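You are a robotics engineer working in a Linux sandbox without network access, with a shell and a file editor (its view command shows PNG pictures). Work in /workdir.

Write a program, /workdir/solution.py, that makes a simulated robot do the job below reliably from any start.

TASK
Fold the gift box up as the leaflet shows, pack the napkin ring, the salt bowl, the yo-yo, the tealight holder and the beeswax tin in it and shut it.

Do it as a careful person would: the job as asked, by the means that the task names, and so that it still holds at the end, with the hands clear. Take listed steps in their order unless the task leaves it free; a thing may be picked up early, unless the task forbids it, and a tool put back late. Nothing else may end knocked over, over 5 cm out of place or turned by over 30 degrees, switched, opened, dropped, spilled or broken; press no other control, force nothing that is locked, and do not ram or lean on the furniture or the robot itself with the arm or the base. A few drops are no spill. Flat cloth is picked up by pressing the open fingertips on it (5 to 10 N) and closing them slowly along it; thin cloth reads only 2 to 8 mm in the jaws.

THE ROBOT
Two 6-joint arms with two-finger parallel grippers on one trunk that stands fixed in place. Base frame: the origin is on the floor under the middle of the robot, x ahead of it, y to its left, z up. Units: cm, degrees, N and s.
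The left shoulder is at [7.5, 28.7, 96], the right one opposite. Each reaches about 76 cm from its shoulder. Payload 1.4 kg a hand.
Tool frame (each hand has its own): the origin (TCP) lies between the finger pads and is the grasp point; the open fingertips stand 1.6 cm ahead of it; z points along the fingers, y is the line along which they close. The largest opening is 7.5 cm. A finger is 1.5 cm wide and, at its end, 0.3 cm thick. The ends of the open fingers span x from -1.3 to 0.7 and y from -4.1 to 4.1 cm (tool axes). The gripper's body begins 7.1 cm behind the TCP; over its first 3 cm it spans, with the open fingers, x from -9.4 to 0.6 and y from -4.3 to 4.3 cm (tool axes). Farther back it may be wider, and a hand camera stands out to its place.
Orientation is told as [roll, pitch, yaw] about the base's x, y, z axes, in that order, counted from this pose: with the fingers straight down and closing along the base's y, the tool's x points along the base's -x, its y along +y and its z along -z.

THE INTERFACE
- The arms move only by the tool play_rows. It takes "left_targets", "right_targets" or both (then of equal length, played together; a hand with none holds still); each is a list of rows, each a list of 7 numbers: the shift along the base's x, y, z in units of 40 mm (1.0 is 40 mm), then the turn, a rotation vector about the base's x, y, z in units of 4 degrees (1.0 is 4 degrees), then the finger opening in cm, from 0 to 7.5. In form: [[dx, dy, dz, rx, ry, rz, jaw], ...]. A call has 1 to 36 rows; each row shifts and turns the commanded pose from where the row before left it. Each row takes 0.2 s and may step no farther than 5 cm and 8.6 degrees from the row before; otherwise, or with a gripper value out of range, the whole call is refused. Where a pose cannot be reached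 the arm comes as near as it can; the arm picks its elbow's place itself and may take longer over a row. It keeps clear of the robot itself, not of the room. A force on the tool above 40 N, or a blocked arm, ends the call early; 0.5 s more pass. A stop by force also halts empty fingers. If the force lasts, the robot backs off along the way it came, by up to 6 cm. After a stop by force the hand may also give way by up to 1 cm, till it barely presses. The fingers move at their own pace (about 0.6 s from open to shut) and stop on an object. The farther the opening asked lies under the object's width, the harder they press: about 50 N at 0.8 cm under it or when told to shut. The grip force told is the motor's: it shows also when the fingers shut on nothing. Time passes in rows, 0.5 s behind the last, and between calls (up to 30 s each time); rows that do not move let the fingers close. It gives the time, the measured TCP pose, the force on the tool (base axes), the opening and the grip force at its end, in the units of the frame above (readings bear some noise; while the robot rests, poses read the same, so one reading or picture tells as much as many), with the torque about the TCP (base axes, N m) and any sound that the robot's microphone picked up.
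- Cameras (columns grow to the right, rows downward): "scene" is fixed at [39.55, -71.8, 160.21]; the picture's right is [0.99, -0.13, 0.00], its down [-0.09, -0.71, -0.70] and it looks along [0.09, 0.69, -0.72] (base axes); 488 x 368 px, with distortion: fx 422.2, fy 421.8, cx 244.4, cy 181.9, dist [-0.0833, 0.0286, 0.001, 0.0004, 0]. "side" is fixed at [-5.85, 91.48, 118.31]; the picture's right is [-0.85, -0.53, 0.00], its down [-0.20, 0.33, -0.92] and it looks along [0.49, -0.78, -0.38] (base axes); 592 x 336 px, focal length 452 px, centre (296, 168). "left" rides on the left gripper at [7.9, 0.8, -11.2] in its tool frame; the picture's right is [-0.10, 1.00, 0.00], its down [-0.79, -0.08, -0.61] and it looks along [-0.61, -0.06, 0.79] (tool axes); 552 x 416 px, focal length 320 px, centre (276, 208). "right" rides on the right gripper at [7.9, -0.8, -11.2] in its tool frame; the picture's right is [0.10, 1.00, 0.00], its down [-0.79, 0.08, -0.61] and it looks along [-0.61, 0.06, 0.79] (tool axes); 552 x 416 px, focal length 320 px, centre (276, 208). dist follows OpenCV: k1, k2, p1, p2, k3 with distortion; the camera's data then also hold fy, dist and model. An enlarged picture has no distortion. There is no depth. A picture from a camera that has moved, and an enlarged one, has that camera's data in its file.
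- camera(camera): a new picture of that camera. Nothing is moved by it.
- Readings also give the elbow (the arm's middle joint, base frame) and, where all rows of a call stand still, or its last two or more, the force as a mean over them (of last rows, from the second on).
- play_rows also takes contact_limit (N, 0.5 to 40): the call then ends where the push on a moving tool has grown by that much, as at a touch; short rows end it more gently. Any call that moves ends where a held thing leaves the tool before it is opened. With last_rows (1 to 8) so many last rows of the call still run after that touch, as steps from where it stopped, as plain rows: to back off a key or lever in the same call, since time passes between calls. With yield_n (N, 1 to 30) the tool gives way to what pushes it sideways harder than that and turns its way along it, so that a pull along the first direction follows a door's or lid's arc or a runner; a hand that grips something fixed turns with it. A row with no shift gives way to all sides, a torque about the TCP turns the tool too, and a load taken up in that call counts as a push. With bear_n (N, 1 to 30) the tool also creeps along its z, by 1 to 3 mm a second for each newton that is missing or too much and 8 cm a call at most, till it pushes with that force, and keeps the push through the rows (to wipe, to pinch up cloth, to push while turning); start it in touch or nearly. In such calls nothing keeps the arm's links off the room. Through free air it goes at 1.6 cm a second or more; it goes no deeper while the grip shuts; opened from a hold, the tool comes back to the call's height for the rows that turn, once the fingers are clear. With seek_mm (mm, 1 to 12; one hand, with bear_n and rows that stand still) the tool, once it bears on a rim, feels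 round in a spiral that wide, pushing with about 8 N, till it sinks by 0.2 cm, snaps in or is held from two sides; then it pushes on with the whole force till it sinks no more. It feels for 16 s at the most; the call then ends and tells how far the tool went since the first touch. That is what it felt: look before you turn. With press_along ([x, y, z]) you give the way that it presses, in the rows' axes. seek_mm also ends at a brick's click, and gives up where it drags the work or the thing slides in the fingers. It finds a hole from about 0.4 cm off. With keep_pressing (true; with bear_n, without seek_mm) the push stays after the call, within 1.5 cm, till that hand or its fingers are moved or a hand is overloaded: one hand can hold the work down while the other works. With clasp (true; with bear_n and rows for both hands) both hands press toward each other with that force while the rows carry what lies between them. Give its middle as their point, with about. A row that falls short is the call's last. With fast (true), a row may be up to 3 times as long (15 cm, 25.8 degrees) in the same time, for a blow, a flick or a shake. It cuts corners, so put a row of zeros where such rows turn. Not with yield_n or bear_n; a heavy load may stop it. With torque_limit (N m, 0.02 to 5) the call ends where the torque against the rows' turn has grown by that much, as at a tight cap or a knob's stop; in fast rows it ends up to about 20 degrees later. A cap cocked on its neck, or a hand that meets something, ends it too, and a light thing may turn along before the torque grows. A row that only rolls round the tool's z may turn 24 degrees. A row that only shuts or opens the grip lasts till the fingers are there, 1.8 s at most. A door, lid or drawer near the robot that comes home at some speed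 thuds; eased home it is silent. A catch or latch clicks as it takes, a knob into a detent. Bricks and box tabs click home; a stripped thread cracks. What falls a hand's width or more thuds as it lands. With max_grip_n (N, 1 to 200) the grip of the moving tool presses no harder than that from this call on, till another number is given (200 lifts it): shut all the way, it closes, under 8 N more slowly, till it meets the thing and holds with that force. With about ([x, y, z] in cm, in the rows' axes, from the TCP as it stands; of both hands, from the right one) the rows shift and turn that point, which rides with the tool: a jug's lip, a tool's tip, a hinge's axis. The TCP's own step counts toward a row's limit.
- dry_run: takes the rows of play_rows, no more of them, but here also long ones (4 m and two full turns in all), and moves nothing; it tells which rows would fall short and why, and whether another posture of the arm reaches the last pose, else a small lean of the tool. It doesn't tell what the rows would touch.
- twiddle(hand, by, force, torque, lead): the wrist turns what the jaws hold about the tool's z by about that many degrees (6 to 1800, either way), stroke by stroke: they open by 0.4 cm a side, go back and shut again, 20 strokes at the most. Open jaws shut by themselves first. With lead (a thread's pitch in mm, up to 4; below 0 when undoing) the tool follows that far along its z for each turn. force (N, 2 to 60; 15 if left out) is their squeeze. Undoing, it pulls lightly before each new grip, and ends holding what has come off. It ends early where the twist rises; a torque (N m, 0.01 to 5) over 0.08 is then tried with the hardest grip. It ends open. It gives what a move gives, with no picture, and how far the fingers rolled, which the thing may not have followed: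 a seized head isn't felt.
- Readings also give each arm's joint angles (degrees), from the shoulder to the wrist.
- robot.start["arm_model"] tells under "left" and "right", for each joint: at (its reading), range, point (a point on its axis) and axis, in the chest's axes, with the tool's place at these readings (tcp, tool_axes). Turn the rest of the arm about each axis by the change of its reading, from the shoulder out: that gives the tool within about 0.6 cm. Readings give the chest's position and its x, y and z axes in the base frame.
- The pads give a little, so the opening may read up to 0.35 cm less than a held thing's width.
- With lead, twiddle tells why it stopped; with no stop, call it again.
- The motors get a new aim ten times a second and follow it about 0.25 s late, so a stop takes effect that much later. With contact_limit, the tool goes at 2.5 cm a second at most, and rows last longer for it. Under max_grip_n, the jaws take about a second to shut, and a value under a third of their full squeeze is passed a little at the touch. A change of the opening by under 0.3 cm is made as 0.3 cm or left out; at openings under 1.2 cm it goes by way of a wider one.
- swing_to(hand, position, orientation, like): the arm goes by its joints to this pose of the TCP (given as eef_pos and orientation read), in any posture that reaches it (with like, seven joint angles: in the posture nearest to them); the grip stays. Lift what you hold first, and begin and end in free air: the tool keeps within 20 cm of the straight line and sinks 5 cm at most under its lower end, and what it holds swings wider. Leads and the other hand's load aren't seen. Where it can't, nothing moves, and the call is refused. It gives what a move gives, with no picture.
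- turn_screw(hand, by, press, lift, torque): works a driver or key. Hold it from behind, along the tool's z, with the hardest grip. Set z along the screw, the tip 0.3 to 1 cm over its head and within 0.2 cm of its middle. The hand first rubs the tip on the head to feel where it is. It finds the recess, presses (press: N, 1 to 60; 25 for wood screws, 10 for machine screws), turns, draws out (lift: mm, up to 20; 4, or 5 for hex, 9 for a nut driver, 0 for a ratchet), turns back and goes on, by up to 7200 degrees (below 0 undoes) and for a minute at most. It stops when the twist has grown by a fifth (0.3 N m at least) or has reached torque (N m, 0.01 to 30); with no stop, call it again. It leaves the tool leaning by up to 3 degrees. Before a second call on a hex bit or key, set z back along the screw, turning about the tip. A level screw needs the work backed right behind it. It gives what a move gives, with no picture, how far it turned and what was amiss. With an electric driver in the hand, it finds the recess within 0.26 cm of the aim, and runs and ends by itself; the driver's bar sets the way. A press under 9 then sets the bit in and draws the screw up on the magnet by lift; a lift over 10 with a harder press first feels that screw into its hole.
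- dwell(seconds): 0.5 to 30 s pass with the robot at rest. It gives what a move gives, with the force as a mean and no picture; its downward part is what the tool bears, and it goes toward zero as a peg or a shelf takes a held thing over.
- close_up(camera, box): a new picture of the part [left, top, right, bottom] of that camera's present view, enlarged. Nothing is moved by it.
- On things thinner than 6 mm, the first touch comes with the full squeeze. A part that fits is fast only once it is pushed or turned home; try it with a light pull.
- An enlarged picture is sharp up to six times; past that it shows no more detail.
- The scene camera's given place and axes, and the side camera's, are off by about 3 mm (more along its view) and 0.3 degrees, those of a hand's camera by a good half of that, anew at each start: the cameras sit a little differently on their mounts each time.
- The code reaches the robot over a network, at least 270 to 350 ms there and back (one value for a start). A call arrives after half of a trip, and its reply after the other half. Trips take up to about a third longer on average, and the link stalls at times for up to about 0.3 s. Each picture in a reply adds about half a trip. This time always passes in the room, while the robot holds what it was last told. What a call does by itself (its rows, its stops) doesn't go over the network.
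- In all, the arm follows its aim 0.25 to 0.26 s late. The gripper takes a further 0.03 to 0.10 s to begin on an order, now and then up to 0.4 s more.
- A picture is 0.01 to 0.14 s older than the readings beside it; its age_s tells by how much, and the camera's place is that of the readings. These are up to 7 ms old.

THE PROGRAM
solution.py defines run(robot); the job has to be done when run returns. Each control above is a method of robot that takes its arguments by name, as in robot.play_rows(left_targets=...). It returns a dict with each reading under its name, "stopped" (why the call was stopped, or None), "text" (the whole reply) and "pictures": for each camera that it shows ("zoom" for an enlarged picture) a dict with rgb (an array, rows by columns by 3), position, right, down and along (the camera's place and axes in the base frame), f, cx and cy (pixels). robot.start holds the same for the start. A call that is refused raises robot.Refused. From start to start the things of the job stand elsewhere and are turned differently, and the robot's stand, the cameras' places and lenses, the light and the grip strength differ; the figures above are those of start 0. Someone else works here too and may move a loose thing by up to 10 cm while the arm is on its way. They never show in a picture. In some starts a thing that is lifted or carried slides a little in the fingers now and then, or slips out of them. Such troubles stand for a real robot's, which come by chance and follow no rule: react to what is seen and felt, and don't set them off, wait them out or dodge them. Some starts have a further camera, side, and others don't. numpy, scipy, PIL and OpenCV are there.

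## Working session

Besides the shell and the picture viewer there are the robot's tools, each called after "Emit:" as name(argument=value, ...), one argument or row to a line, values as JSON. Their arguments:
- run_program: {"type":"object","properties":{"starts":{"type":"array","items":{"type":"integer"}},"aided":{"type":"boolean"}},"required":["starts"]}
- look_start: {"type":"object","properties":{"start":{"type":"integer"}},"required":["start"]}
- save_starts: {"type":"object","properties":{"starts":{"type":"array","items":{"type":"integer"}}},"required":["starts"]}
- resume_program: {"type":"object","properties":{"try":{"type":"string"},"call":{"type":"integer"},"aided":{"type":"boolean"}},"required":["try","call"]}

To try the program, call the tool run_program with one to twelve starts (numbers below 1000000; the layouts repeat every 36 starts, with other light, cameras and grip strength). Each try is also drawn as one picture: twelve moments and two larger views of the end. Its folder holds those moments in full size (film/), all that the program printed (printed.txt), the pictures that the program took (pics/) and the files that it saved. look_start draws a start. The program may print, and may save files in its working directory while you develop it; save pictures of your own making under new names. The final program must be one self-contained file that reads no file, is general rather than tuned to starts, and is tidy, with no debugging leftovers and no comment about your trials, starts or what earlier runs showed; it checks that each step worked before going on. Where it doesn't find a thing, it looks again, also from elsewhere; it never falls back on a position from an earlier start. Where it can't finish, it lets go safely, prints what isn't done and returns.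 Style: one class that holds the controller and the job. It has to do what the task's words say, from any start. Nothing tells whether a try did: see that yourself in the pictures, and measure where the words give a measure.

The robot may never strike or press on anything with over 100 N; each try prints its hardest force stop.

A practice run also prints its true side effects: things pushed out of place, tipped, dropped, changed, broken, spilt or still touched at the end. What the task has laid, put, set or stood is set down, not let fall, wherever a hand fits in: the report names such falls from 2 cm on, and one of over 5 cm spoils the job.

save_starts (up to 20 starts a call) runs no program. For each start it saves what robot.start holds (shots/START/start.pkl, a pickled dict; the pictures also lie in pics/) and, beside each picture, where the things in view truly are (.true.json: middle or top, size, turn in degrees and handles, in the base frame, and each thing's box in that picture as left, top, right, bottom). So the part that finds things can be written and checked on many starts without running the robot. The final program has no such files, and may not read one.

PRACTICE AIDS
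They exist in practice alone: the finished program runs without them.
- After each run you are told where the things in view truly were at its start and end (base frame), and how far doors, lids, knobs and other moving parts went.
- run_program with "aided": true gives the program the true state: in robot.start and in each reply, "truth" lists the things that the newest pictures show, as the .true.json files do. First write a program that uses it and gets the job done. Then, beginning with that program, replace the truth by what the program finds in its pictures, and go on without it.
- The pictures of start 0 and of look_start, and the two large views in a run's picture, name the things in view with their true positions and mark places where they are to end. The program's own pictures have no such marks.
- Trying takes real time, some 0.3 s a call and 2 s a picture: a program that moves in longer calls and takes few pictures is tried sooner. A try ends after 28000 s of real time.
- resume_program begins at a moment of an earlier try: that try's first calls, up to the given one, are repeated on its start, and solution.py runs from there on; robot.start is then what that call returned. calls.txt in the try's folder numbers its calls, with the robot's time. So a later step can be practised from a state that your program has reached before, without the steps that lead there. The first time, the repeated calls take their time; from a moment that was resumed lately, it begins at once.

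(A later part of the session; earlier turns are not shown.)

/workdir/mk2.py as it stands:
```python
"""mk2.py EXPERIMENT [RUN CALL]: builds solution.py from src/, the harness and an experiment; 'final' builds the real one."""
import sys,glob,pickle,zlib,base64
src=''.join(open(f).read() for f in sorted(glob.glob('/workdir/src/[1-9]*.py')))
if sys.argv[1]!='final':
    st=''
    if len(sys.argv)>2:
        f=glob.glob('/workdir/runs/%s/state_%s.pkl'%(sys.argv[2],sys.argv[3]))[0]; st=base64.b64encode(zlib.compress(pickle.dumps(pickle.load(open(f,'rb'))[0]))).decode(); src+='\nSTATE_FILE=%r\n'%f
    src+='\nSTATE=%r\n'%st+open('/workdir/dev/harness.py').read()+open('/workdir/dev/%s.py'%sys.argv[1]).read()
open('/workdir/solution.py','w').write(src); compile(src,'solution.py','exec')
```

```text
truly, at the start (base frame, cm): gift box middle [45.3, 13.0, 74.1], turned 29.0 degrees; napkin ring middle [28.5, -24.5, 75.2], turned -109.0 degrees; gift box inside top [45.2, 13.1, 74.3], turned 29.0 degrees; salt bowl middle [59.3, -20.6, 75.2], turned 168.0 degrees; yo-yo middle [35.0, -14.3, 75.2], turned 120.0 degrees; tealight holder middle [49.4, -33.3, 75.2], turned 11.0 degrees; beeswax tin middle [36.8, -28.0, 75.0], turned -48.0 degrees; gift box left side middle [35.2, 7.3, 74.1], turned to 0.0 degrees (shut 90.0, open 0.0); gift box left back ear middle [29.3, 17.9, 74.1], turned to 0.0 degrees (shut 90.0, open 0.0); gift box left front ear middle [41.2, -3.4, 74.1], turned to -0.0 degrees (shut 90.0, open 0.0); gift box back wall middle [39.4, 23.6, 74.1], turned to -0.0 degrees (shut 90.0, open 0.0); gift box left lid wing middle [24.3, 28.8, 74.1], turned to 0.0 degrees (shut 90.0, open 0.0); gift box front wall middle [51.2, 2.4, 74.1], turned to -0.0 degrees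 (shut 90.0, open 0.0); gift box wall top middle [52.6, 0.0, 74.1], turned to -0.0 degrees (shut 90.0, open 0.0); gift box inner wall middle [53.9, -2.4, 74.1], turned to 0.0 degrees (shut 90.0, open 0.0); gift box lid middle [33.8, 33.7, 74.1], turned to 0.0 degrees (shut 90.0, open 0.0)
truly, at the end (base frame, cm): gift box middle [40.0, 0.1, 74.1], turned 14.0 degrees; napkin ring middle [39.9, 0.3, 75.5], turned -81.0 degrees; gift box inside top [40.0, 0.2, 74.3], turned 14.0 degrees; salt bowl middle [36.7, -4.9, 75.5], turned -162.0 degrees; yo-yo middle [43.2, 5.8, 75.5], turned 135.0 degrees; tealight holder middle [34.4, 3.5, 75.5], turned 105.0 degrees; beeswax tin middle [45.4, -2.7, 75.3], turned -19.0 degrees; gift box left lid wing middle [31.7, -1.6, 77.1], turned to 96.6 degrees (shut 90.0, open 0.0); gift box wall top middle [42.3, -9.0, 79.1], turned to 86.7 degrees (shut 90.0, open 0.0); gift box left side middle [31.2, -2.2, 76.6], turned to 90.6 degrees (shut 90.0, open 0.0); gift box lid middle [39.8, 0.8, 79.0], turned to 93.0 degrees (shut 90.0, open 0.0); gift box left front ear middle [36.3, -10.5, 76.6], turned to 89.6 degrees (shut 90.0, open 0.0); gift box lid flap middle [42.1, -8.2, 76.9], turned to 86.7 degrees (shut 90.0, open 0.0); gift box inner wall middle [42.2, -8.6, 76.7], turned to 92.4 degrees (shut 90.0, open 0.0); gift box front wall middle [42.4, -9.3, 76.6], turned to 89.4 degrees (shut 90.0, open 0.0); gift box left back ear middle [31.5, 7.5, 76.6], turned to 89.8 degrees (shut 90.0, open 0.0)
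truly, parts that move: gift box left side turns from 90 (shut) to 0 (open) degrees: 0 at the start, 0 to 141 on the way, 90.6 at the end; gift box left back ear turns from 90 (shut) to 0 (open) degrees: 0 at the start, -13.5 to 153.2 on the way, 89.8 at the end; gift box left front ear turns from 90 (shut) to 0 (open) degrees: -0 at the start, -13.5 to 149.3 on the way, 89.6 at the end; gift box back wall turns from 90 (shut) to 0 (open) degrees: -0 at the start, -0.1 to 89.9 on the way, 87.5 at the end; gift box left lid wing turns from 90 (shut) to 0 (open) degrees: 0 at the start, 0 to 162.8 on the way, 96.6 at the end; gift box front wall turns from 90 (shut) to 0 (open) degrees: -0 at the start, -0 to 90.7 on the way, 89.4 at the end; gift box wall top turns from 90 (shut) to 0 (open) degrees: -0 at the start, -0 to 98.3 on the way, 86.7 at the end; gift box inner wall turns from 90 (shut) to 0 (open) degrees: 0 at the start, 0 to 110 on the way, 92.4 at the end
Trouble in folding the front wall: stopped in row 4 (left hand): the force on the tool passed its limit at 40 N (the readings are from after the stop)
The box is folded, packed and shut.

start 5025: the program ran to its end; ended at 2021 s after 634 calls; force stops 0; side effects: none; picture: runs/129_start5025/film.png
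truly, at the start (base frame, cm): gift box middle [48.9, 20.9, 74.1], turned 6.0 degrees; napkin ring middle [43.7, -16.4, 75.2], turned -13.0 degrees; gift box inside top [48.9, 21.1, 74.3], turned 6.0 degrees; salt bowl middle [35.1, -3.2, 75.2], turned -103.0 degrees; yo-yo middle [35.6, -25.8, 75.2], turned -103.0 degrees; tealight holder middle [59.1, -14.3, 75.2], turned 176.0 degrees; beeswax tin middle [56.0, -28.2, 75.0], turned -56.0 degrees; gift box left front ear middle [38.6, 7.5, 74.1], turned to -0.0 degrees (shut 90.0, open 0.0); gift box left side middle [37.3, 19.7, 74.1], turned to 0.0 degrees (shut 90.0, open 0.0); gift box front wall middle [50.1, 8.8, 74.1], turned to -0.0 degrees (shut 90.0, open 0.0); gift box wall top middle [50.4, 6.0, 74.1], turned to -0.0 degrees (shut 90.0, open 0.0); gift box left back ear middle [36.1, 31.7, 74.1], turned to 0.0 degrees (shut 90.0, open 0.0); gift box inner wall middle [50.7, 3.3, 74.1], turned to 0.0 degrees (shut 90.0, open 0.0); gift box back wall middle [47.6, 32.9, 74.1], turned to -0.0 degrees (shut 90.0, open 0.0); gift box right front ear middle [61.7, 9.9, 74.1], turned to -0.0 degrees (shut 90.0, open 0.0)
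truly, at the end (base frame, cm): gift box middle [40.2, -0.2, 74.1], turned 14.0 degrees; napkin ring middle [40.2, 0.0, 75.5], turned 18.0 degrees; gift box inside top [40.2, -0.1, 74.3], turned 14.0 degrees; salt bowl middle [37.2, -4.9, 75.5], turned -103.0 degrees; yo-yo middle [43.5, 5.7, 75.5], turned -72.0 degrees; tealight holder middle [35.2, 3.3, 75.5], turned -165.0 degrees; beeswax tin middle [45.4, -2.6, 75.3], turned -26.0 degrees; gift box wall top middle [42.5, -9.3, 79.1], turned to 86.1 degrees (shut 90.0, open 0.0); gift box left lid wing middle [31.9, -1.9, 77.2], turned to 97.6 degrees (shut 90.0, open 0.0); gift box lid middle [40.1, 0.5, 79.1], turned to 92.1 degrees (shut 90.0, open 0.0); gift box left side middle [31.4, -2.4, 76.6], turned to 90.5 degrees (shut 90.0, open 0.0); gift box left front ear middle [36.5, -10.8, 76.6], turned to 89.6 degrees (shut 90.0, open 0.0); gift box lid flap middle [42.3, -8.5, 77.2], turned to 87.5 degrees (shut 90.0, open 0.0); gift box inner wall middle [42.4, -8.9, 76.7], turned to 93.0 degrees (shut 90.0, open 0.0); gift box front wall middle [42.6, -9.6, 76.6], turned to 89.4 degrees (shut 90.0, open 0.0); gift box left back ear middle [31.8, 7.3, 76.6], turned to 89.5 degrees (shut 90.0, open 0.0)
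truly, parts that move: gift box left front ear turns from 90 (shut) to 0 (open) degrees: -0 at the start, -11.5 to 151.4 on the way, 89.6 at the end; gift box left side turns from 90 (shut) to 0 (open) degrees: 0 at the start, 0 to 140.1 on the way, 90.5 at the end; gift box front wall turns from 90 (shut) to 0 (open) degrees: -0 at the start, -0 to 90.7 on the way, 89.4 at the end; gift box wall top turns from 90 (shut) to 0 (open) degrees: -0 at the start, -0 to 98.3 on the way, 86.1 at the end; gift box left back ear turns from 90 (shut) to 0 (open) degrees: 0 at the start, -11.5 to 150.9 on the way, 89.5 at the end; gift box inner wall turns from 90 (shut) to 0 (open) degrees: 0 at the start, 0 to 110.4 on the way, 93 at the end; gift box back wall turns from 90 (shut) to 0 (open) degrees: -0 at the start, -0.1 to 91.3 on the way, 87.4 at the end; gift box right front ear turns from 90 (shut) to 0 (open) degrees: -0 at the start, -4.4 to 155.5 on the way, 89.6 at the end
The box is folded, packed and shut.

start 5028: the program ran to its end; ended at 1881 s after 585 calls; force stops 0; side effects: none; picture: runs/129_start5028/film.png
truly, at the start (base frame, cm): gift box middle [43.6, 18.4, 74.1], turned 18.0 degrees; napkin ring middle [32.5, -9.6, 75.2], turned -52.0 degrees; gift box inside top [43.6, 18.6, 74.3], turned 18.0 degrees; salt bowl middle [43.4, -10.9, 75.2], turned 81.0 degrees; yo-yo middle [60.6, -17.1, 75.2], turned 78.0 degrees; tealight holder middle [43.4, -35.0, 75.2], turned -36.0 degrees; beeswax tin middle [41.1, -25.7, 75.0], turned 131.0 degrees; gift box left side middle [32.5, 14.9, 74.1], turned to 0.0 degrees (shut 90.0, open 0.0); gift box left front ear middle [36.3, 3.2, 74.1], turned to -0.0 degrees (shut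 90.0, open 0.0); gift box left back ear middle [28.9, 26.4, 74.1], turned to 0.0 degrees (shut 90.0, open 0.0); gift box front wall middle [47.3, 6.9, 74.1], turned to -0.0 degrees (shut 90.0, open 0.0); gift box wall top middle [48.1, 4.2, 74.1], turned to -0.0 degrees (shut 90.0, open 0.0); gift box back wall middle [39.9, 30.0, 74.1], turned to -0.0 degrees (shut 90.0, open 0.0); gift box inner wall middle [49.0, 1.6, 74.1], turned to 0.0 degrees (shut 90.0, open 0.0); gift box right side middle [54.7, 21.9, 74.1], turned to 0.0 degrees (shut 90.0, open 0.0); gift box left lid wing middle [26.2, 38.1, 74.1], turned to 0.0 degrees (shut 90.0, open 0.0)
truly, at the end (base frame, cm): gift box middle [41.0, -0.5, 74.1], turned 13.0 degrees; napkin ring middle [41.2, -0.4, 75.5], turned -70.0 degrees; gift box inside top [40.9, -0.3, 74.3], turned 13.0 degrees; salt bowl middle [37.9, -5.4, 75.5], turned 96.0 degrees; yo-yo middle [44.6, 5.2, 75.5], turned 104.0 degrees; tealight holder middle [35.3, 2.8, 75.5], turned 14.0 degrees; beeswax tin middle [46.4, -3.4, 75.3], turned 162.0 degrees; gift box wall top middle [43.2, -9.5, 79.1], turned to 86.3 degrees (shut 90.0, open 0.0); gift box left front ear middle [37.1, -11.0, 76.6], turned to 89.6 degrees (shut 90.0, open 0.0); gift box left lid wing middle [32.7, -2.1, 77.2], turned to 96.8 degrees (shut 90.0, open 0.0); gift box left side middle [32.1, -2.6, 76.6], turned to 90.6 degrees (shut 90.0, open 0.0); gift box lid flap middle [43.0, -8.7, 77.1], turned to 87.4 degrees (shut 90.0, open 0.0); gift box lid middle [40.8, 0.2, 79.1], turned to 92.2 degrees (shut 90.0, open 0.0); gift box inner wall middle [43.1, -9.2, 76.7], turned to 92.8 degrees (shut 90.0, open 0.0); gift box front wall middle [43.2, -9.9,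 76.6], turned to 89.4 degrees (shut 90.0, open 0.0); gift box right front ear middle [49.2, -8.1, 76.6], turned to 89.6 degrees (shut 90.0, open 0.0)
truly, parts that move: gift box left side turns from 90 (shut) to 0 (open) degrees: 0 at the start, 0 to 140 on the way, 90.6 at the end; gift box left front ear turns from 90 (shut) to 0 (open) degrees: -0 at the start, -11.4 to 147.9 on the way, 89.6 at the end; gift box left back ear turns from 90 (shut) to 0 (open) degrees: 0 at the start, -11.4 to 154.6 on the way, 90.1 at the end; gift box front wall turns from 90 (shut) to 0 (open) degrees: -0 at the start, -0 to 90.6 on the way, 89.4 at the end; gift box wall top turns from 90 (shut) to 0 (open) degrees: -0 at the start, -0 to 98 on the way, 86.3 at the end; gift box back wall turns from 90 (shut) to 0 (open) degrees: -0 at the start, -0.1 to 91.1 on the way, 87.5 at the end; gift box inner wall turns from 90 (shut) to 0 (open) degrees: 0 at the start, 0 to 110.2 on the way, 92.8 at the end; gift box right side turns from 90 (shut) to 0 (open) degrees: 0 at the start, 0 to 136.6 on the way, 89.6 at the end
The box is folded, packed and shut.

start 5031: the program ran to its end; ended at 1932 s after 620 calls; force stops 0; side effects: none; picture: runs/129_start5031/film.png
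truly, at the start (base frame, cm): gift box middle [51.7, 22.8, 74.1], turned 18.0 degrees; napkin ring middle [52.0, -4.3, 75.2], turned -154.0 degrees; gift box inside top [51.7, 22.9, 74.3], turned 18.0 degrees; salt bowl middle [62.4, -12.1, 75.2], turned -146.0 degrees; yo-yo middle [64.0, -1.6, 75.2], turned -59.0 degrees; tealight holder middle [42.3, -8.1, 75.2], turned 166.0 degrees; beeswax tin middle [50.2, -16.3, 75.0], turned -108.0 degrees; gift box left side middle [40.6, 19.2, 74.1], turned to 0.0 degrees (shut 90.0, open 0.0); gift box left front ear middle [44.4, 7.5, 74.1], turned to -0.0 degrees (shut 90.0, open 0.0); gift box left back ear middle [37.0, 30.7, 74.1], turned to 0.0 degrees (shut 90.0, open 0.0); gift box front wall middle [55.4, 11.2, 74.1], turned to -0.0 degrees (shut 90.0, open 0.0); gift box wall top middle [56.3, 8.6, 74.1], turned to -0.0 degrees (shut 90.0, open 0.0); gift box back wall middle [48.0, 34.3, 74.1], turned to -0.0 degrees (shut 90.0, open 0.0); gift box inner wall middle [57.1, 5.9, 74.1], turned to 0.0 degrees (shut 90.0, open 0.0); gift box left lid wing middle [34.2, 42.4, 74.1], turned to 0.0 degrees (shut 90.0, open 0.0); gift box right side middle [62.8, 26.3, 74.1], turned to 0.0 degrees (shut 90.0, open 0.0)
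truly, at the end (base frame, cm): gift box middle [40.5, 0.5, 74.1], turned 13.0 degrees; napkin ring middle [41.7, 1.1, 75.5], turned -141.0 degrees; gift box inside top [40.5, 0.6, 74.3], turned 13.0 degrees; salt bowl middle [38.0, -4.7, 75.5], turned -131.0 degrees; yo-yo middle [44.4, 6.3, 75.5], turned -44.0 degrees; tealight holder middle [35.3, 4.2, 75.5], turned -166.0 degrees; beeswax tin middle [46.7, -2.0, 75.3], turned -93.0 degrees; gift box left front ear middle [36.6, -10.1, 76.6], turned to 89.6 degrees (shut 90.0, open 0.0); gift box wall top middle [42.7, -8.6, 79.1], turned to 86.1 degrees (shut 90.0, open 0.0); gift box left lid wing middle [32.2, -1.2, 77.3], turned to 96.8 degrees (shut 90.0, open 0.0); gift box left side middle [31.6, -1.7, 76.6], turned to 90.5 degrees (shut 90.0, open 0.0); gift box lid flap middle [42.5, -7.8, 77.3], turned to 87.6 degrees (shut 90.0, open 0.0); gift box front wall middle [42.8, -9.0, 76.6], turned to 89.4 degrees (shut 90.0, open 0.0); gift box inner wall middle [42.6, -8.3, 76.7], turned to 93.1 degrees (shut 90.0, open 0.0); gift box lid middle [40.3, 1.2, 79.2], turned to 91.9 degrees (shut 90.0, open 0.0); gift box right front ear middle [48.7, -7.2, 76.6], turned to 89.6 degrees (shut 90.0, open 0.0)
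truly, parts that move: gift box left side turns from 90 (shut) to 0 (open) degrees: 0 at the start, 0 to 140.9 on the way, 90.5 at the end; gift box left front ear turns from 90 (shut) to 0 (open) degrees: -0 at the start, -13.3 to 144.4 on the way, 89.6 at the end; gift box left back ear turns from 90 (shut) to 0 (open) degrees: 0 at the start, -13.3 to 155.7 on the way, 90.2 at the end; gift box front wall turns from 90 (shut) to 0 (open) degrees: -0 at the start, -0 to 90.6 on the way, 89.4 at the end; gift box wall top turns from 90 (shut) to 0 (open) degrees: -0 at the start, -0 to 98.2 on the way, 86.1 at the end; gift box back wall turns from 90 (shut) to 0 (open) degrees: -0 at the start, -0.3 to 91.3 on the way, 87.4 at the end; gift box inner wall turns from 90 (shut) to 0 (open) degrees: 0 at the start, 0 to 111.1 on the way, 93.1 at the end; gift box left lid wing turns from 90 (shut) to 0 (open) degrees: 0 at the start, -0.3 to 164 on the way, 96.8 at the end
The box is folded, packed and shut.

start 5034: the program ran to its end; ended at 2039 s after 655 calls; force stops 0; side effects: none; picture: runs/129_start5034/film.png
truly, at the start (base frame, cm): gift box middle [52.9, 18.4, 74.1], turned 12.0 degrees; napkin ring middle [63.9, -21.3, 75.2], turned -148.0 degrees; gift box inside top [52.9, 18.6, 74.3], turned 12.0 degrees; salt bowl middle [39.2, -12.2, 75.2], turned 105.0 degrees; yo-yo middle [38.3, -1.4, 75.2], turned -38.0 degrees; tealight holder middle [55.5, -7.9, 75.2], turned -70.0 degrees; beeswax tin middle [45.1, -31.3, 75.0], turned 19.0 degrees; gift box left side middle [41.6, 16.0, 74.1], turned to 0.0 degrees (shut 90.0, open 0.0); gift box left front ear middle [44.1, 4.0, 74.1], turned to -0.0 degrees (shut 90.0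, open 0.0); gift box left back ear middle [39.1, 27.8, 74.1], turned to 0.0 degrees (shut 90.0, open 0.0); gift box front wall middle [55.5, 6.5, 74.1], turned to -0.0 degrees (shut 90.0, open 0.0); gift box wall top middle [56.0, 3.8, 74.1], turned to -0.0 degrees (shut 90.0, open 0.0); gift box inner wall middle [56.6, 1.1, 74.1], turned to 0.0 degrees (shut 90.0, open 0.0); gift box back wall middle [50.4, 30.3, 74.1], turned to -0.0 degrees (shut 90.0, open 0.0); gift box left lid wing middle [37.5, 39.7, 74.1], turned to 0.0 degrees (shut 90.0, open 0.0); gift box right side middle [64.3, 20.8, 74.1], turned to 0.0 degrees (shut 90.0, open 0.0)
truly, at the end (base frame, cm): gift box middle [41.0, -1.2, 74.1], turned 14.0 degrees; napkin ring middle [40.9, -0.9, 75.5], turned -109.0 degrees; gift box inside top [41.0, -1.0, 74.3], turned 14.0 degrees; salt bowl middle [37.7, -5.9, 75.5], turned 119.0 degrees; yo-yo middle [44.2, 4.5, 75.5], turned -38.0 degrees; tealight holder middle [35.6, 2.3, 75.5], turned -76.0 degrees; beeswax tin middle [46.4, -3.9, 75.3], turned 50.0 degrees; gift box left front ear middle [37.2, -11.7, 76.6], turned to 89.6 degrees (shut 90.0, open 0.0); gift box wall top middle [43.2, -10.2, 79.1], turned to 86.2 degrees (shut 90.0, open 0.0); gift box left side middle [32.1, -3.3, 76.6], turned to 90.9 degrees (shut 90.0, open 0.0); gift box left lid wing middle [32.7, -2.8, 77.2], turned to 98.3 degrees (shut 90.0, open 0.0); gift box lid flap middle [43.0, -9.4, 77.1], turned to 87.3 degrees (shut 90.0, open 0.0); gift box front wall middle [43.3, -10.6, 76.6], turned to 89.4 degrees (shut 90.0, open 0.0); gift box inner wall middle [43.1, -9.9, 76.7], turned to 92.9 degrees (shut 90.0, open 0.0); gift box lid middle [40.8, -0.5,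 79.1], turned to 92.3 degrees (shut 90.0, open 0.0); gift box right front ear middle [49.3, -8.7, 76.6], turned to 89.6 degrees (shut 90.0, open 0.0)
truly, parts that move: gift box left side turns from 90 (shut) to 0 (open) degrees: 0 at the start, 0 to 140 on the way, 90.9 at the end; gift box left front ear turns from 90 (shut) to 0 (open) degrees: -0 at the start, -11.4 to 147.8 on the way, 89.6 at the end; gift box left back ear turns from 90 (shut) to 0 (open) degrees: 0 at the start, -11.4 to 152 on the way, 88.8 at the end; gift box front wall turns from 90 (shut) to 0 (open) degrees: -0 at the start, -0 to 90.6 on the way, 89.4 at the end; gift box wall top turns from 90 (shut) to 0 (open) degrees: -0 at the start, -0 to 98.3 on the way, 86.2 at the end; gift box inner wall turns from 90 (shut) to 0 (open) degrees: 0 at the start, 0 to 110.3 on the way, 92.9 at the end; gift box back wall turns from 90 (shut) to 0 (open) degrees: -0 at the start, -0.2 to 91.3 on the way, 87.4 at the end; gift box left lid wing turns from 90 (shut) to 0 (open) degrees: 0 at the start, 0 to 165.5 on the way, 98.3 at the end
The box is folded, packed and shut.

start 5037: the program ran to its end; ended at 2122 s after 672 calls; force stops 1, the hardest at 40 N; side effects: none; picture: runs/129_start5037/film.png
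truly, at the start (base frame, cm): gift box middle [46.5, 28.4, 74.1], turned -14.0 degrees; napkin ring middle [55.2, -7.2, 75.2], turned 47.0 degrees; gift box inside top [46.5, 28.6, 74.3], turned -14.0 degrees; salt bowl middle [47.0, -4.1, 75.2], turned 98.0 degrees; yo-yo middle [50.5, -22.4, 75.2], turned 38.0 degrees; tealight holder middle [29.1, -3.9, 75.2], turned -165.0 degrees; beeswax tin middle [57.1, 4.5, 75.0], turned 52.0 degrees; gift box left front ear middle [32.3, 19.3, 74.1], turned to -0.0 degrees (shut 90.0, open 0.0); gift box left side middle [35.2, 31.2, 74.1], turned to 0.0 degrees (shut 90.0, open 0.0); gift box front wall middle [43.6, 16.6, 74.1], turned to -0.0 degrees (shut 90.0, open 0.0); gift box wall top middle [43.0, 13.9, 74.1], turned to -0.0 degrees (shut 90.0, open 0.0); gift box inner wall middle [42.3, 11.3, 74.1], turned to 0.0 degrees (shut 90.0, open 0.0); wax brush middle [41.0, -76.0, 77.7], turned -90.0 degrees; gift box left back ear middle [38.1, 42.9, 74.1], turned to 0.0 degrees (shut 90.0, open 0.0); cork block middle [34.5, -76.0, 75.8], turned -90.0 degrees; wax pot middle [27.0, -76.0, 76.0], turned -90.0 degrees
truly, at the end (base frame, cm): gift box middle [40.7, 0.8, 74.1], turned 14.0 degrees; napkin ring middle [40.7, 1.0, 75.5], turned 76.0 degrees; gift box inside top [40.7, 0.9, 74.3], turned 14.0 degrees; salt bowl middle [37.4, -4.3, 75.5], turned 110.0 degrees; yo-yo middle [44.0, 6.4, 75.5], turned 66.0 degrees; tealight holder middle [35.2, 4.3, 75.5], turned 104.0 degrees; beeswax tin middle [46.2, -2.2, 75.3], turned 47.0 degrees; gift box left front ear middle [37.0, -9.8, 76.6], turned to 89.6 degrees (shut 90.0, open 0.0); gift box wall top middle [43.0, -8.3, 79.1], turned to 86.7 degrees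 (shut 90.0, open 0.0); gift box front wall middle [43.1, -8.6, 76.6], turned to 89.4 degrees (shut 90.0, open 0.0); gift box lid flap middle [42.8, -7.5, 77.0], turned to 87.1 degrees (shut 90.0, open 0.0); gift box inner wall middle [42.9, -7.9, 76.7], turned to 92.5 degrees (shut 90.0, open 0.0); gift box left lid wing middle [32.4, -0.9, 77.1], turned to 96.5 degrees (shut 90.0, open 0.0); gift box left side middle [31.9, -1.4, 76.6], turned to 90.6 degrees (shut 90.0, open 0.0); gift box lid middle [40.6, 1.4, 79.0], turned to 92.6 degrees (shut 90.0, open 0.0); gift box right front ear middle [49.0, -6.8, 76.6], turned to 89.6 degrees (shut 90.0, open 0.0)
truly, parts that move: gift box left front ear turns from 90 (shut) to 0 (open) degrees: -0 at the start, -12.1 to 147.6 on the way, 89.6 at the end; gift box left side turns from 90 (shut) to 0 (open) degrees: 0 at the start, 0 to 140.3 on the way, 90.6 at the end; gift box front wall turns from 90 (shut) to 0 (open) degrees: -0 at the start, -0 to 90.6 on the way, 89.4 at the end; gift box wall top turns from 90 (shut) to 0 (open) degrees: -0 at the start, -0 to 98.4 on the way, 86.7 at the end; gift box inner wall turns from 90 (shut) to 0 (open) degrees: 0 at the start, 0 to 110.1 on the way, 92.5 at the end; gift box left back ear turns from 90 (shut) to 0 (open) degrees: 0 at the start, -12 to 154.6 on the way, 90 at the end; gift box right front ear turns from 90 (shut) to 0 (open) degrees: -0 at the start, -6.9 to 154.1 on the way, 89.6 at the end; gift box back wall turns from 90 (shut) to 0 (open) degrees: -0 at the start, -0.1 to 90.1 on the way, 87.5 at the end
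The box is folded, packed and shut.
```

```bash
cd /workdir && cmp solution.py final_d.py && echo same; ls runs/129_start5013 runs/129_start5013/film; for d in runs/129_*; do echo "$d $(grep -ciE 'stop|blocked' $d/calls.txt)"; done; head -3 runs/129_start5013/calls.txt | cut -c1-250; grep -niE 'stop|blocked|thud|left the tool' runs/129_start5013/calls.txt | cut -c1-250 | head -20
```

```text
same
runs/129_start5013:
calls.txt
film
film.png
pics
printed.txt
solution.py

runs/129_start5013/film:
00_0s.png
01_48s.png
02_107s.png
03_221s.png
04_342s.png
05_536s.png
06_744s.png
07_931s.png
08_1157s.png
09_1589s.png
10_1957s.png
11_2355s.png
runs/129_start5004 0
runs/129_start5007 0
runs/129_start5010 0
runs/129_start5013 0
runs/129_start5016 0
runs/129_start5019 0
runs/129_start5022 0
runs/129_start5025 0
runs/129_start5028 0
runs/129_start5031 0
runs/129_start5034 0
runs/129_start5037 0
1 1.9 s dwell
2 2.2 s camera
3 4.4 s dwell
```

View /workdir/runs/129_start5013/film.png

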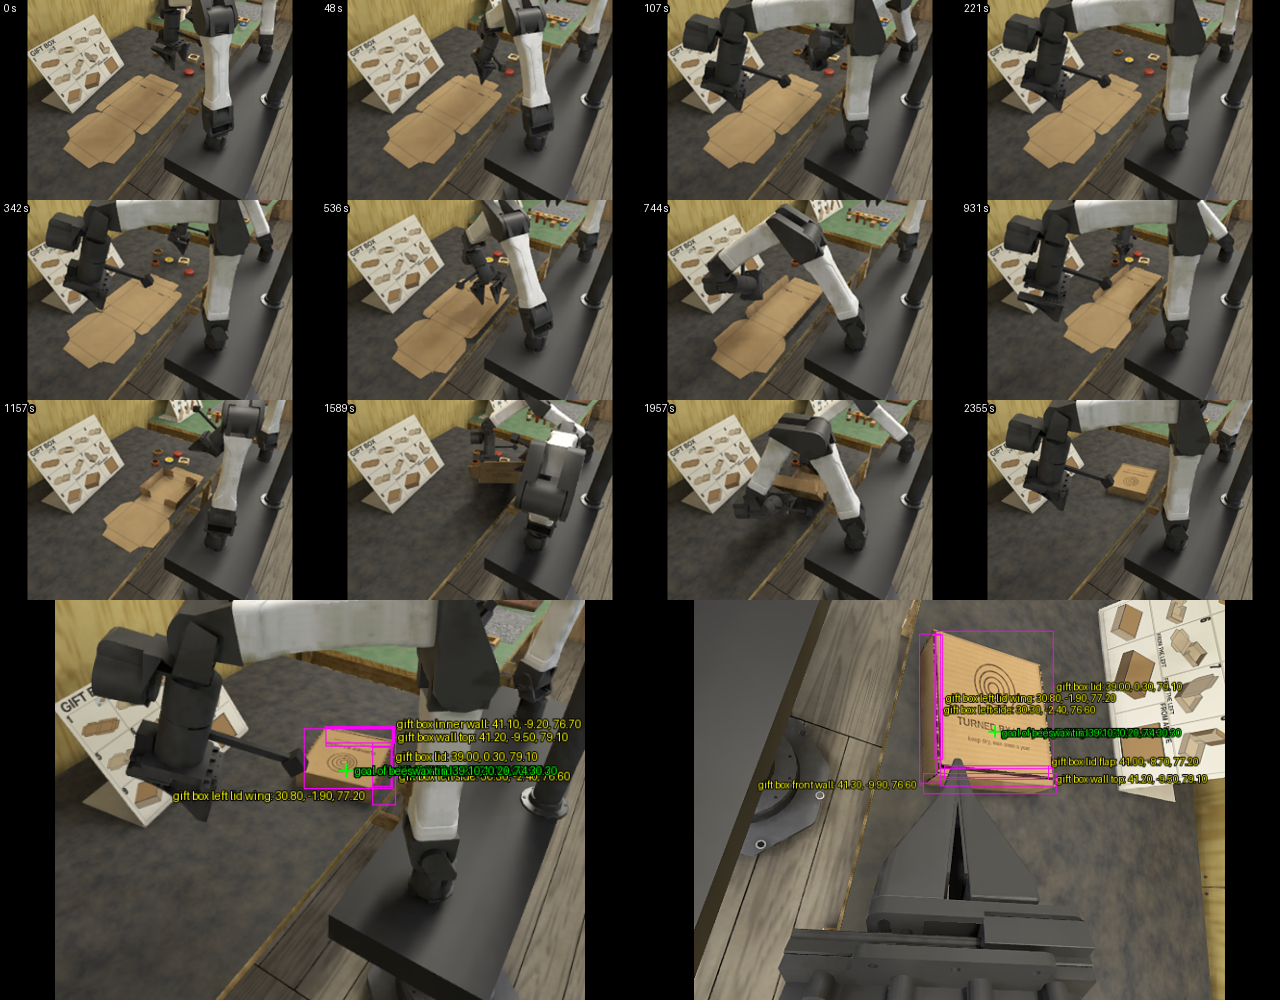

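```bash
cd /workdir
python3 mk2.py g2 && cat src/6_tray.py
```

```text
    # --------------------------------------------------------------------------- folding the tray

    def depth(self):
        """How far from the robot the table is free."""
        return self.backdrop[abs(self.backdrop[:, 1] - 17) < 28, 0].min()

    def bench(self, g):
        """Where both hands can work on a side: before the leaflet, with that side on the table."""
        x = max(np.clip(self.depth() - 21, 35, 39), self.edge + (10.7 if g < 0 else 5.5))
        return on_table(x, np.interp(x, (37, 43), (7.5, 1)) if g > 0 else np.interp(x, (42, 48), (7.5, -1)))

    def last_station(self):
        """Where the box is packed and shut."""
        return max(43, self.edge + 11.5), -9, 15

    def bench_for_strokes(self, g):
        x, yaw = (min(self.bench(g)[0, 3], 38), 0) if g > 0 else (37.5, 8)
        return on_table(max(x, self.edge + 8 - 2 * g), 14, yaw)

    def drawn_nearer(self):
        return self.box @ pose(p=(min(max(40, self.edge + 8.5) - self.box[0, 3], 0) / self.box[0, 0], 0, 0))

    def workspace(self):
        """Points on all of the table that the box, and the hand before its front wall, will pass over."""
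        stops = [self.box, self.drawn_nearer(), self.bench_for_strokes(1), self.bench(1), self.bench(-1)]
        points = [box_points(a @ nudge(t * offset(inv(a) @ b)), {})
                  for a, b in zip(stops, stops[1:]) for t in np.linspace(0, 1, 5)]
        points += [box_points(station(*place), TRAY) for place in ((43, -9, 36), self.last_station())]
        points.append(apply(self.bench(-1), list(itertools.product(range(-9, 2), range(-32, -19), [0]))))
        return np.vstack(points)

    def draw_nearer(self):
        """Pulls the flat blank toward the robot with two fingertips behind its far edge."""
        goal = self.drawn_nearer()
        shift = (inv(self.box) @ goal)[:3, 3]

        def keys(dip, along):
            return [Key(R=pointing(0, dip, 180), at=(15.8, along, 5), tip=(0.6, 0), width=7.5, squeeze=0),
                    Key(by=(0, 0, -3.8)), Key(by=(0, 0, -1.4), speed=0.3), Key(push=(0, 0, -2)),
                    Key(by=shift - (1.8, 0, 0), speed=0.6)]

        self.frame = self.box
        hand, *way = max(itertools.product(HANDS, range(45, 81, 5), (6, 4, 8)),
                         key=lambda w: min(self.ease(w[0], keys(*w[1:])), 3) + w[1] / 50 - abs(w[2] - 6) / 4)
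        self.park(OTHER[hand])
        self.travel(hand, keys(*way)[0])
        self.move(hand, *keys(*way), Key(by=(0.5, 0, 2), push=(0, 0, 0)), Key(by=(0, 0, 4)))
        self.box = goal

    def side_hinge(self, g):
        """The frame on a side's crease, with x toward the box's middle."""
        return self.box @ pose(rz(90 + 90 * g), (9.15 * g, 0, 0))

    def stroke_keys(self, g, flip, along, roll, grip):
        """The keys above a side's crease, on the floor beside it, and rolled over."""
        angle = self.folds[f'{FLANK[g]} side']
        inside = min(2.6, 7.1 - WALL * cos(angle))
        return [Key(R=upright(flip, -3), at=(inside, along, 3.5 + WALL * sin(angle)), tip=(0, flip),
                    width=7.5, squeeze=0),
                Key(R=upright(flip, -4), at=(inside, along, THICKNESS), push=(0, 0, -min(grip + 4, 21))),
                Key(R=upright(flip, roll), by=(-1, 0, 0), width=5), Key(by=(0, 0, 6), width=7.5, push=(0, 0, 0))]

    def plan_stroke(self, g, vain):
        """The best way to lift a side by its edge: hand, flip, place along the crease, roll and grip; or None.

        Ways like those that were tried in vain count for less.
        """
        self.frame, angle = self.side_hinge(g), self.folds[f'{FLANK[g]} side']
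        rolls = (30, 38, 46) if angle > 6 else (30,)
        grip = ((18, 14, 18) if angle < 12 else (11, 14, 18))[len(vain) % 3]
        ways = []
        for hand, *way in itertools.product(HANDS, (1, -1), (0, -3, 3, -6, 6), rolls, {grip, min(grip, 14)}):
            flip, along, roll, force = way
            ease = self.ease(hand, self.stroke_keys(g, *way))
            if ease > 0.4 and apply(self.frame, (2.3, along, 0))[0] > self.edge + 1.5:
                doubt = sum(other[:k] == (hand, flip, along)[:k] for other in vain for k in (2, 3))
                ways.append((min(ease, 3) + (roll - abs(along)) / 10 + force / 2 - doubt / 5, hand, *way))
        return max(ways)[1:] if ways else None

    def stroke(self, g, hand, flip, along, roll, grip):
        """Holds the floor down with one finger and lifts the side's edge with the other one's pad."""
        above, beside, _, away = self.stroke_keys(g, flip, along, roll, grip)
        span = beside['at'][0] + WALL * cos(self.folds[f'{FLANK[g]} side'])
        self.park(OTHER[hand])
        self.frame = self.side_hinge(g)
        self.travel(hand, above)
        self.touch_down(hand, beside['at'], -beside['push'][2])
        self.move(hand, Key(R=beside['R']), Key(width=span - 0.3, squeeze=6, rows=2), hold=2, max_grip_n=grip)
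        width = self.opening(hand)
        self.move(hand, Key(R=upright(flip), width=width),
                  Key(R=upright(flip, roll), by=(-1, 0, 0), width=width - 1.6, push=(0, 0, -grip - 2), turn=5), hold=20)
        self.move(hand, Key(tip=(0, 0), width=7.5, squeeze=0, push=(0, 0, 0)), away)

    def look_at_side(self, hand, g):
        self.move(hand, Key(width=0, squeeze=0, tip=(0, 0)))
        ears = [f'{FLANK[g]} {end} ear' for end in END.values()]
        self.look(hand, {f'{FLANK[g]} side': (0, 95)}, ('floor', 'front', *ears), (-0.2 * g, -0.3, -1))

    def slide_box(self, goal):
        """Takes the box by a standing side and slides it to the goal."""
        shift = goal @ inv(self.box)

        def merit(g, hand, flip, along, roll, pitch):
            keys = [Key(R=M[:3, :3] @ upright(flip, roll, pitch), at=apply(M, (-1, along, z)), tip=(0, 0), width=7)
                    for M in (self.side_hinge(g), shift @ self.side_hinge(g)) for z in (1.5, 7.5)]
            ease = self.ease(hand, keys)
            return min(ease, 4, 5 * ease) - abs(pitch) / 50 - abs(along + 4 * g) / 20 - abs(roll + 8) / 9

        self.frame = np.eye(4)
        angles = {g: self.folds[f'{flank} side'] for g, flank in FLANK.items()}
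        standing = [g for g in angles if angles[g] >= min(max(angles.values()), STANDING)]
        places = (0, 3, -3) if any(name.endswith('ear') for name in self.folds) else (0, 4, -4, 7, -7)
        g, hand, flip, along, roll, pitch = max(
            itertools.product(standing, HANDS, (1, -1), places, (-8, 0), (0, -20, 20)), key=lambda way: merit(*way))
        R, at = upright(flip, roll, pitch), ry(roll) @ (0, along, 1.5)
        self.park(OTHER[hand])
        self.frame = self.side_hinge(g)
        self.travel(hand, Key(R=R, at=at + (-1, 0, 6), tip=(0, 0), width=7, squeeze=0))
        self.move(hand, Key(by=(0, 0, -6)), Key(at=at, width=0, rows=5), hold=6, max_grip_n=30)
        self.box, self.frame = goal, shift @ self.frame
        self.move(hand, Key(R=R, at=at + (0, 0, 0.1), speed=1, turn=2.5), Key(at=at, rows=2),
                  Key(by=(-1, 0, 0), width=7, rows=8), Key(by=(0, 0, 6.5)))
        self.look_at_side(hand, g)

    def raise_sides(self):
        """Lifts both sides stroke by stroke, bringing the blank to where the arm can do it."""
        sides = {g: f'{flank} side' for g, flank in FLANK.items()}
        vain = []
        for g, side in sides.items():
            if side in self.folds:
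                self.look_at_side('left', g)
            self.folds.setdefault(side, 0)
        for _ in range(40):
            angles = {g: self.folds[side] for g, side in sides.items()}
            low = sorted((g for g in sides if angles[g] < STANDING), key=lambda g: -g - angles[g])
            if not low:
                return
            g, way = next(((g, way) for g in low if (way := self.plan_stroke(g, vain))), (low[0], None))
            cramped = cKDTree(self.backdrop).query(box_points(self.box, self.folds))[0].min() < 3.5
            if way and not (len(low) == 1 and (cramped or len(vain) > 3)):
                try:
                    self.stroke(g, *way)
                except RuntimeError:
                    self.let_go(way[0])
                self.look_at_side(way[0], g)
                vain = [] if self.folds[sides[g]] > angles[g] + 3.5 else vain + [way]
            elif max(angles.values()) > 38:
                self.slide_box(self.bench_for_strokes(g))
                vain = vain[-1:]
            else:
                self.draw_nearer()
                self.look('left')
        raise RuntimeError("the sides don't stay up")

    def to_bench(self, g):
        for _ in range(2):
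            if norm(offset(inv(self.bench(g)) @ self.box) / (1.5, 3, 1, 1, 1, 6)) > 1:
                self.slide_box(self.bench(g))

    def crease_side(self, g):
        """Holds the floor down and bends a side far over, so that it springs back to upright."""
        side = f'{FLANK[g]} side'

        def key(angle):
            x, _, z = ry(angle) @ (-WALL, 0, 0) + ry(max(angle, 90)) @ (1.6, 0, -0.2)
            return Key(at=(g * (9.15 - x), -3.5, z + THICKNESS / 2),
                       push=np.clip((angle - 55) / 9, 0, 8) * np.array((-g * sin(angle), 0, cos(angle))))

        if self.folds[side] < STANDING:
            self.raise_sides()
        self.to_bench(g)
        start = key(self.folds[side])['at']
        self.park('left')
        self.travel('right', Key(R=facing('right', -5 * (g > 0)), at=np.add(start, (1.2 * g, 0, 4)), tip=(0.6, -g),
                                 width=4, squeeze=0))
        self.travel('left', Key(R=facing('left'), at=(0, 9, 8), tip=(0.6, 0), width=7, squeeze=0))
        self.touch_down('left', (0, 9, THICKNESS), 16)
        self.move('right', Key(by=(0, 0, -4)), *map(key, np.linspace(self.folds[side], 160, 24)), hold=28)
        self.move('right', *[Key(key(angle), push=(0, 0, 0)) for angle in range(140, 70, -10)], Key(by=(0, 0, 5)))
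        self.let_go('left')
        self.folds[side] = 88
        self.park('right')
        self.look('left', {side: (0, 105)}, toward=(0.4 * g, 0, -1))
        if self.folds[side] < 80:
            raise RuntimeError(f'the {side} sinks back')

    def check_grip(self, hand, name):
        if not 0.05 < self.opening(hand) < 0.7:
            raise RuntimeError(f'the {name} is not in the jaws')

    def hold_side(self, hand, g, along):
        """Grips a side, leaning it out a little, and holds the box down by it."""
        self.travel(hand, Key(R=facing(hand, 3 * g - 3), at=(9.6 * g, along, 7.5), tip=(0.6, 0), width=4, squeeze=0))
        self.move(hand, Key(R=facing(hand, 6 * g), at=(9.25 * g, along, 1)), Key(width=0, rows=3), hold=4, max_grip_n=40)
        self.check_grip(hand, f'{FLANK[g]} side')
        self.move(hand, Key(push=(0, 0, -14)))

    def fold_ear(self, g, e):
        """Swings an ear in and well past the square, while the other hand holds its side."""
        hand = 'left' if e > 0 else 'right'
        ear = f'{FLANK[g]} {END[e]} ear'

        def key(angle, z=2.5):
            return Key(at=(g * (9.15 - 3.6 * sin(angle)), e * (9.33 + 3.6 * cos(angle)), z))

        first = self.folds.get(ear, 0) - 50
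        self.to_bench(g)
        self.park(OTHER[hand])
        self.travel(hand, Key(key(first, 7.5), R=facing(hand), tip=(-0.6, 0), width=0, squeeze=0))
        self.hold_side(OTHER[hand], g, -6.5 * e)
        self.move(hand, *map(key, np.linspace(first, 150, 20)), hold=25)
        self.move(hand, *map(key, (125, 100, 80, 60, 45)), key(45, 7.5))
        self.let_go(OTHER[hand])
        self.folds[ear] = 90
        self.park(OTHER[hand])
        self.look(hand)

    @staticmethod
    def front_key(y, z, roll, width, push=(0, 0, 0), **more):
        """The jaws astride the front wall; y and z place the inner finger, from the wall's foot."""
        return Key(R=rz(90) @ upright(1, roll), at=(0, y - 9.65, z), tip=(0, 1), width=width, push=push,
                   speed=0.8, **more)

    def raise_front(self):
        """Tips the box to get the fingers under the front wall, and stands that wall up.

        The inner finger leads its far end. A wall that is curled already is caught by the outer one.
        """
        key = self.front_key
        self.to_bench(-1)
        self.park('left')
        self.travel('right', key(-13, 7, -45, 0, squeeze=0))
        self.hold_side('left', -1, 3)
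        self.move('right', key(-12.5, 2, -55, 0), key(-12, 1.2, -55, 0))
        self.move('left', Key(push=(0, 0, -1)), Key(R=rx(-14) @ facing('left'), at=(-9.15, 3.4, 2.8), speed=0.3))
        self.move('right', key(-6.8, 1.2, -55, 0), key(-6.3, 3.3, -55, 0))
        self.move('left', Key(R=facing('left', 1), at=(-9.15, 3, 1), speed=0.3), Key(push=(0, 0, -18)))
        if self.folds['top'] < 25:
            self.move('right', key(-6.2, 6.1, -52, 0), key(-4.4, 7.6, -46, 0), key(-1.9, 8.5, -38, 2),
                      key(1.2, 8.6, -28, 5, (0, 3, 0)), key(2.6, 7.2, -20, 6, (0, 3, -3)))
        else:
            self.move('right', key(-6.2, 6.1, -52, 0), key(-1.9, 8.6, -54, 7.2), key(1.4, 8.6, -54, 7.2, (0, 2, 0)),
                      key(2.6, 7.9, -50, 5.8, (0, 3, 0)), key(3.3, 7, -43, 4.7, (0, 4, -1)),
                      key(3.7, 5.4, -24, 4.2, (0, 3, -5)))

    def roll_front(self):
        """Rolls the wall's inner half down over the ears and squeezes the two halves together.

        The jaws close on a rising slant, because the tabs ride up on the floor on their way.
        """
        key = self.front_key
        self.move('right', key(3.7, 5.4, -24, 4.2, (0, 3, -5)), Key(rows=8), key(3.7, 3.4, -5, 4.1, (0, 3, -5)),
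                  key(3.2, 2, 3, 3.7, (0, 1, -5)), key(2.9, 1.1, 7, 3.6, (0, 0, -4)))
        for grip, y, z, roll, width in ((15, 2.3, 1, 6, 2.9), (30, 1.4, 1, 4, 1.8),
                                        (50, 1.1, 1.1, 1, 1.3), (50, 1, 1.2, -4, 1.2)):
            if self.opening('right') > 1.15:
                self.move('right', key(y, z, roll, width, (0, 0, -2), squeeze=4, rows=5), hold=10, max_grip_n=grip)
        if not 0.6 < self.opening('right') < 1.6:
            raise RuntimeError("the front wall doesn't roll over")
        self.move('right', Key(tip=(0, 0), push=(0, 0, 0), width=1.5, squeeze=0, rows=4),
                  Key(R=astride(), at=(0, -9.3, 2.9), push=(0, 0, 2), rows=6))

    def sink_tabs(self):
        """Presses the gripped wall's tabs into their slots, while the left hand holds the box down.

        The inner finger keeps the wall's foot over the slots, and the outer one swings up onto its top.
        """
        self.travel('left', Key(R=facing('left'), at=(0, 13, 8), tip=(0.6, 0), width=7, squeeze=0))
        self.touch_down('left', (0, 13, THICKNESS), 20)
        self.move_both({'left': [Key(push=(0, 5, -20), rows=10)], 'right': [Key(push=(0, -11, 0))]}, hold=2)
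        self.move('right', Key(R=astride(0, 5, -5), tip=(0.6, 1), width=1.3, squeeze=0, rows=4), Key(width=7.5, rows=20),
                  *[Key(R=astride(yaw, lean, -5)) for yaw, lean in ((25, 18), (50, 32), (70, 39), (83, 38))],
                  Key(R=astride(83, 20, -5), turn=1.5))
        for _ in range(3):
            self.move('right', Key(R=astride(84, 20, -5), tip=(0, -1), push=(2, -9, -6), rows=4),
                      Key(R=astride(87, 20, -5), push=(8.5, -8, -26), rows=16), hold=15)
            self.move('right', Key(R=astride(83, 22, -5), push=(0, -11, 0)), hold=3)
            if self.heard.count('click') >= 2:
                break
        self.move_both({'left': [Key(push=(0, 0, -10))], 'right': [Key(push=(0, 0, 0)), Key(by=(0, 0.5, 7))]})
        self.let_go('left')

    def grip_front(self, z):
        self.move('right', Key(R=astride(), at=(0, -9.3, z), push=(0, 0, 0)),
                  Key(width=0.9, squeeze=0.9, rows=3), hold=4, max_grip_n=50)
        if not 0.6 < self.opening('right') < 1.3:
            raise RuntimeError('the front wall is not in the jaws')

    def above_front(self):
        self.travel('right', Key(self.front_key(0.35, 8, 0, 4, squeeze=0), tip=(0, 0)))

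    def fold_front(self):
        """Rolls the front wall over the ears and presses it down until its tabs click into the floor."""
        self.look_at_front()
        if self.folds['front'] < 75:
            self.heard.clear()
            self.raise_front()
            self.folds.update(front=52, top=52, inner=60)
            self.roll_front()
            self.grip_front(2.7)
            self.let_go('left')
        else:
            self.above_front()
            self.grip_front(2.7)
        self.folds.update(TRAY)
        self.sink_tabs()
        self.look_at_front()
        if self.heard.count('click') < 2 or self.folds['front'] < 75:
            raise RuntimeError("the front wall's tabs have not clicked home")

    def look_at_front(self):
        """Tells whether the front wall lies flat, has sprung back part of the way, or stands."""
        self.park('left')
        shapes = (0, 0, 0), (25, 0, 0), (52, 10, 10), (52, 52, 20), (52, 52, 60), (90, 90, 90)
        self.look_among('right', [dict(zip(('front', 'top', 'inner'), shape)) for shape in shapes])

    def fold_back(self):
        """Stands the tray on its back wall for a while, which bends that wall up."""
        hinge = np.array((0, 9.65, THICKNESS / 2))
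        way = [Key(R=upright(1, 0, 20 - tilt), at=hinge + rx(-tilt) @ ((-9.15, 1, 2) - hinge), tip=(0, 0),
                   push=np.array((0, 0.2, -1)) * np.interp(tilt, (0, 60, 90), (0, 2, 12)), turn=3)
               for tilt in np.linspace(0, 93, 17)]
        above = Key(way[0], at=(-9.15, 1, 8), width=4, squeeze=0)
        self.park('left')
        self.bring_tray(*self.best_station([above, *way], min(self.bench(-1)[0, 3], 44) + np.array((1, 3)),
                                           (-3, -4.5, -1.5, -6), (5, 8, 11), [0]))
        self.let_go('right')
        self.park('right')
        self.look('left')
        self.travel('left', above)
        self.move('left', Key(way[0], speed=1), Key(width=0, rows=3), hold=4, max_grip_n=50)
        self.check_grip('left', 'left side')
        self.move('left', *way)
        self.wait(8)
        self.move('left', *way[::-1])
        self.let_go('left')
        self.folds['back'] = 33
        self.look('left', {'back': (0, 60)}, of=('floor', 'lid'), toward=(0.3, 0, -1))
        if self.folds['back'] < 18:
            raise RuntimeError('the back wall sinks back')
```

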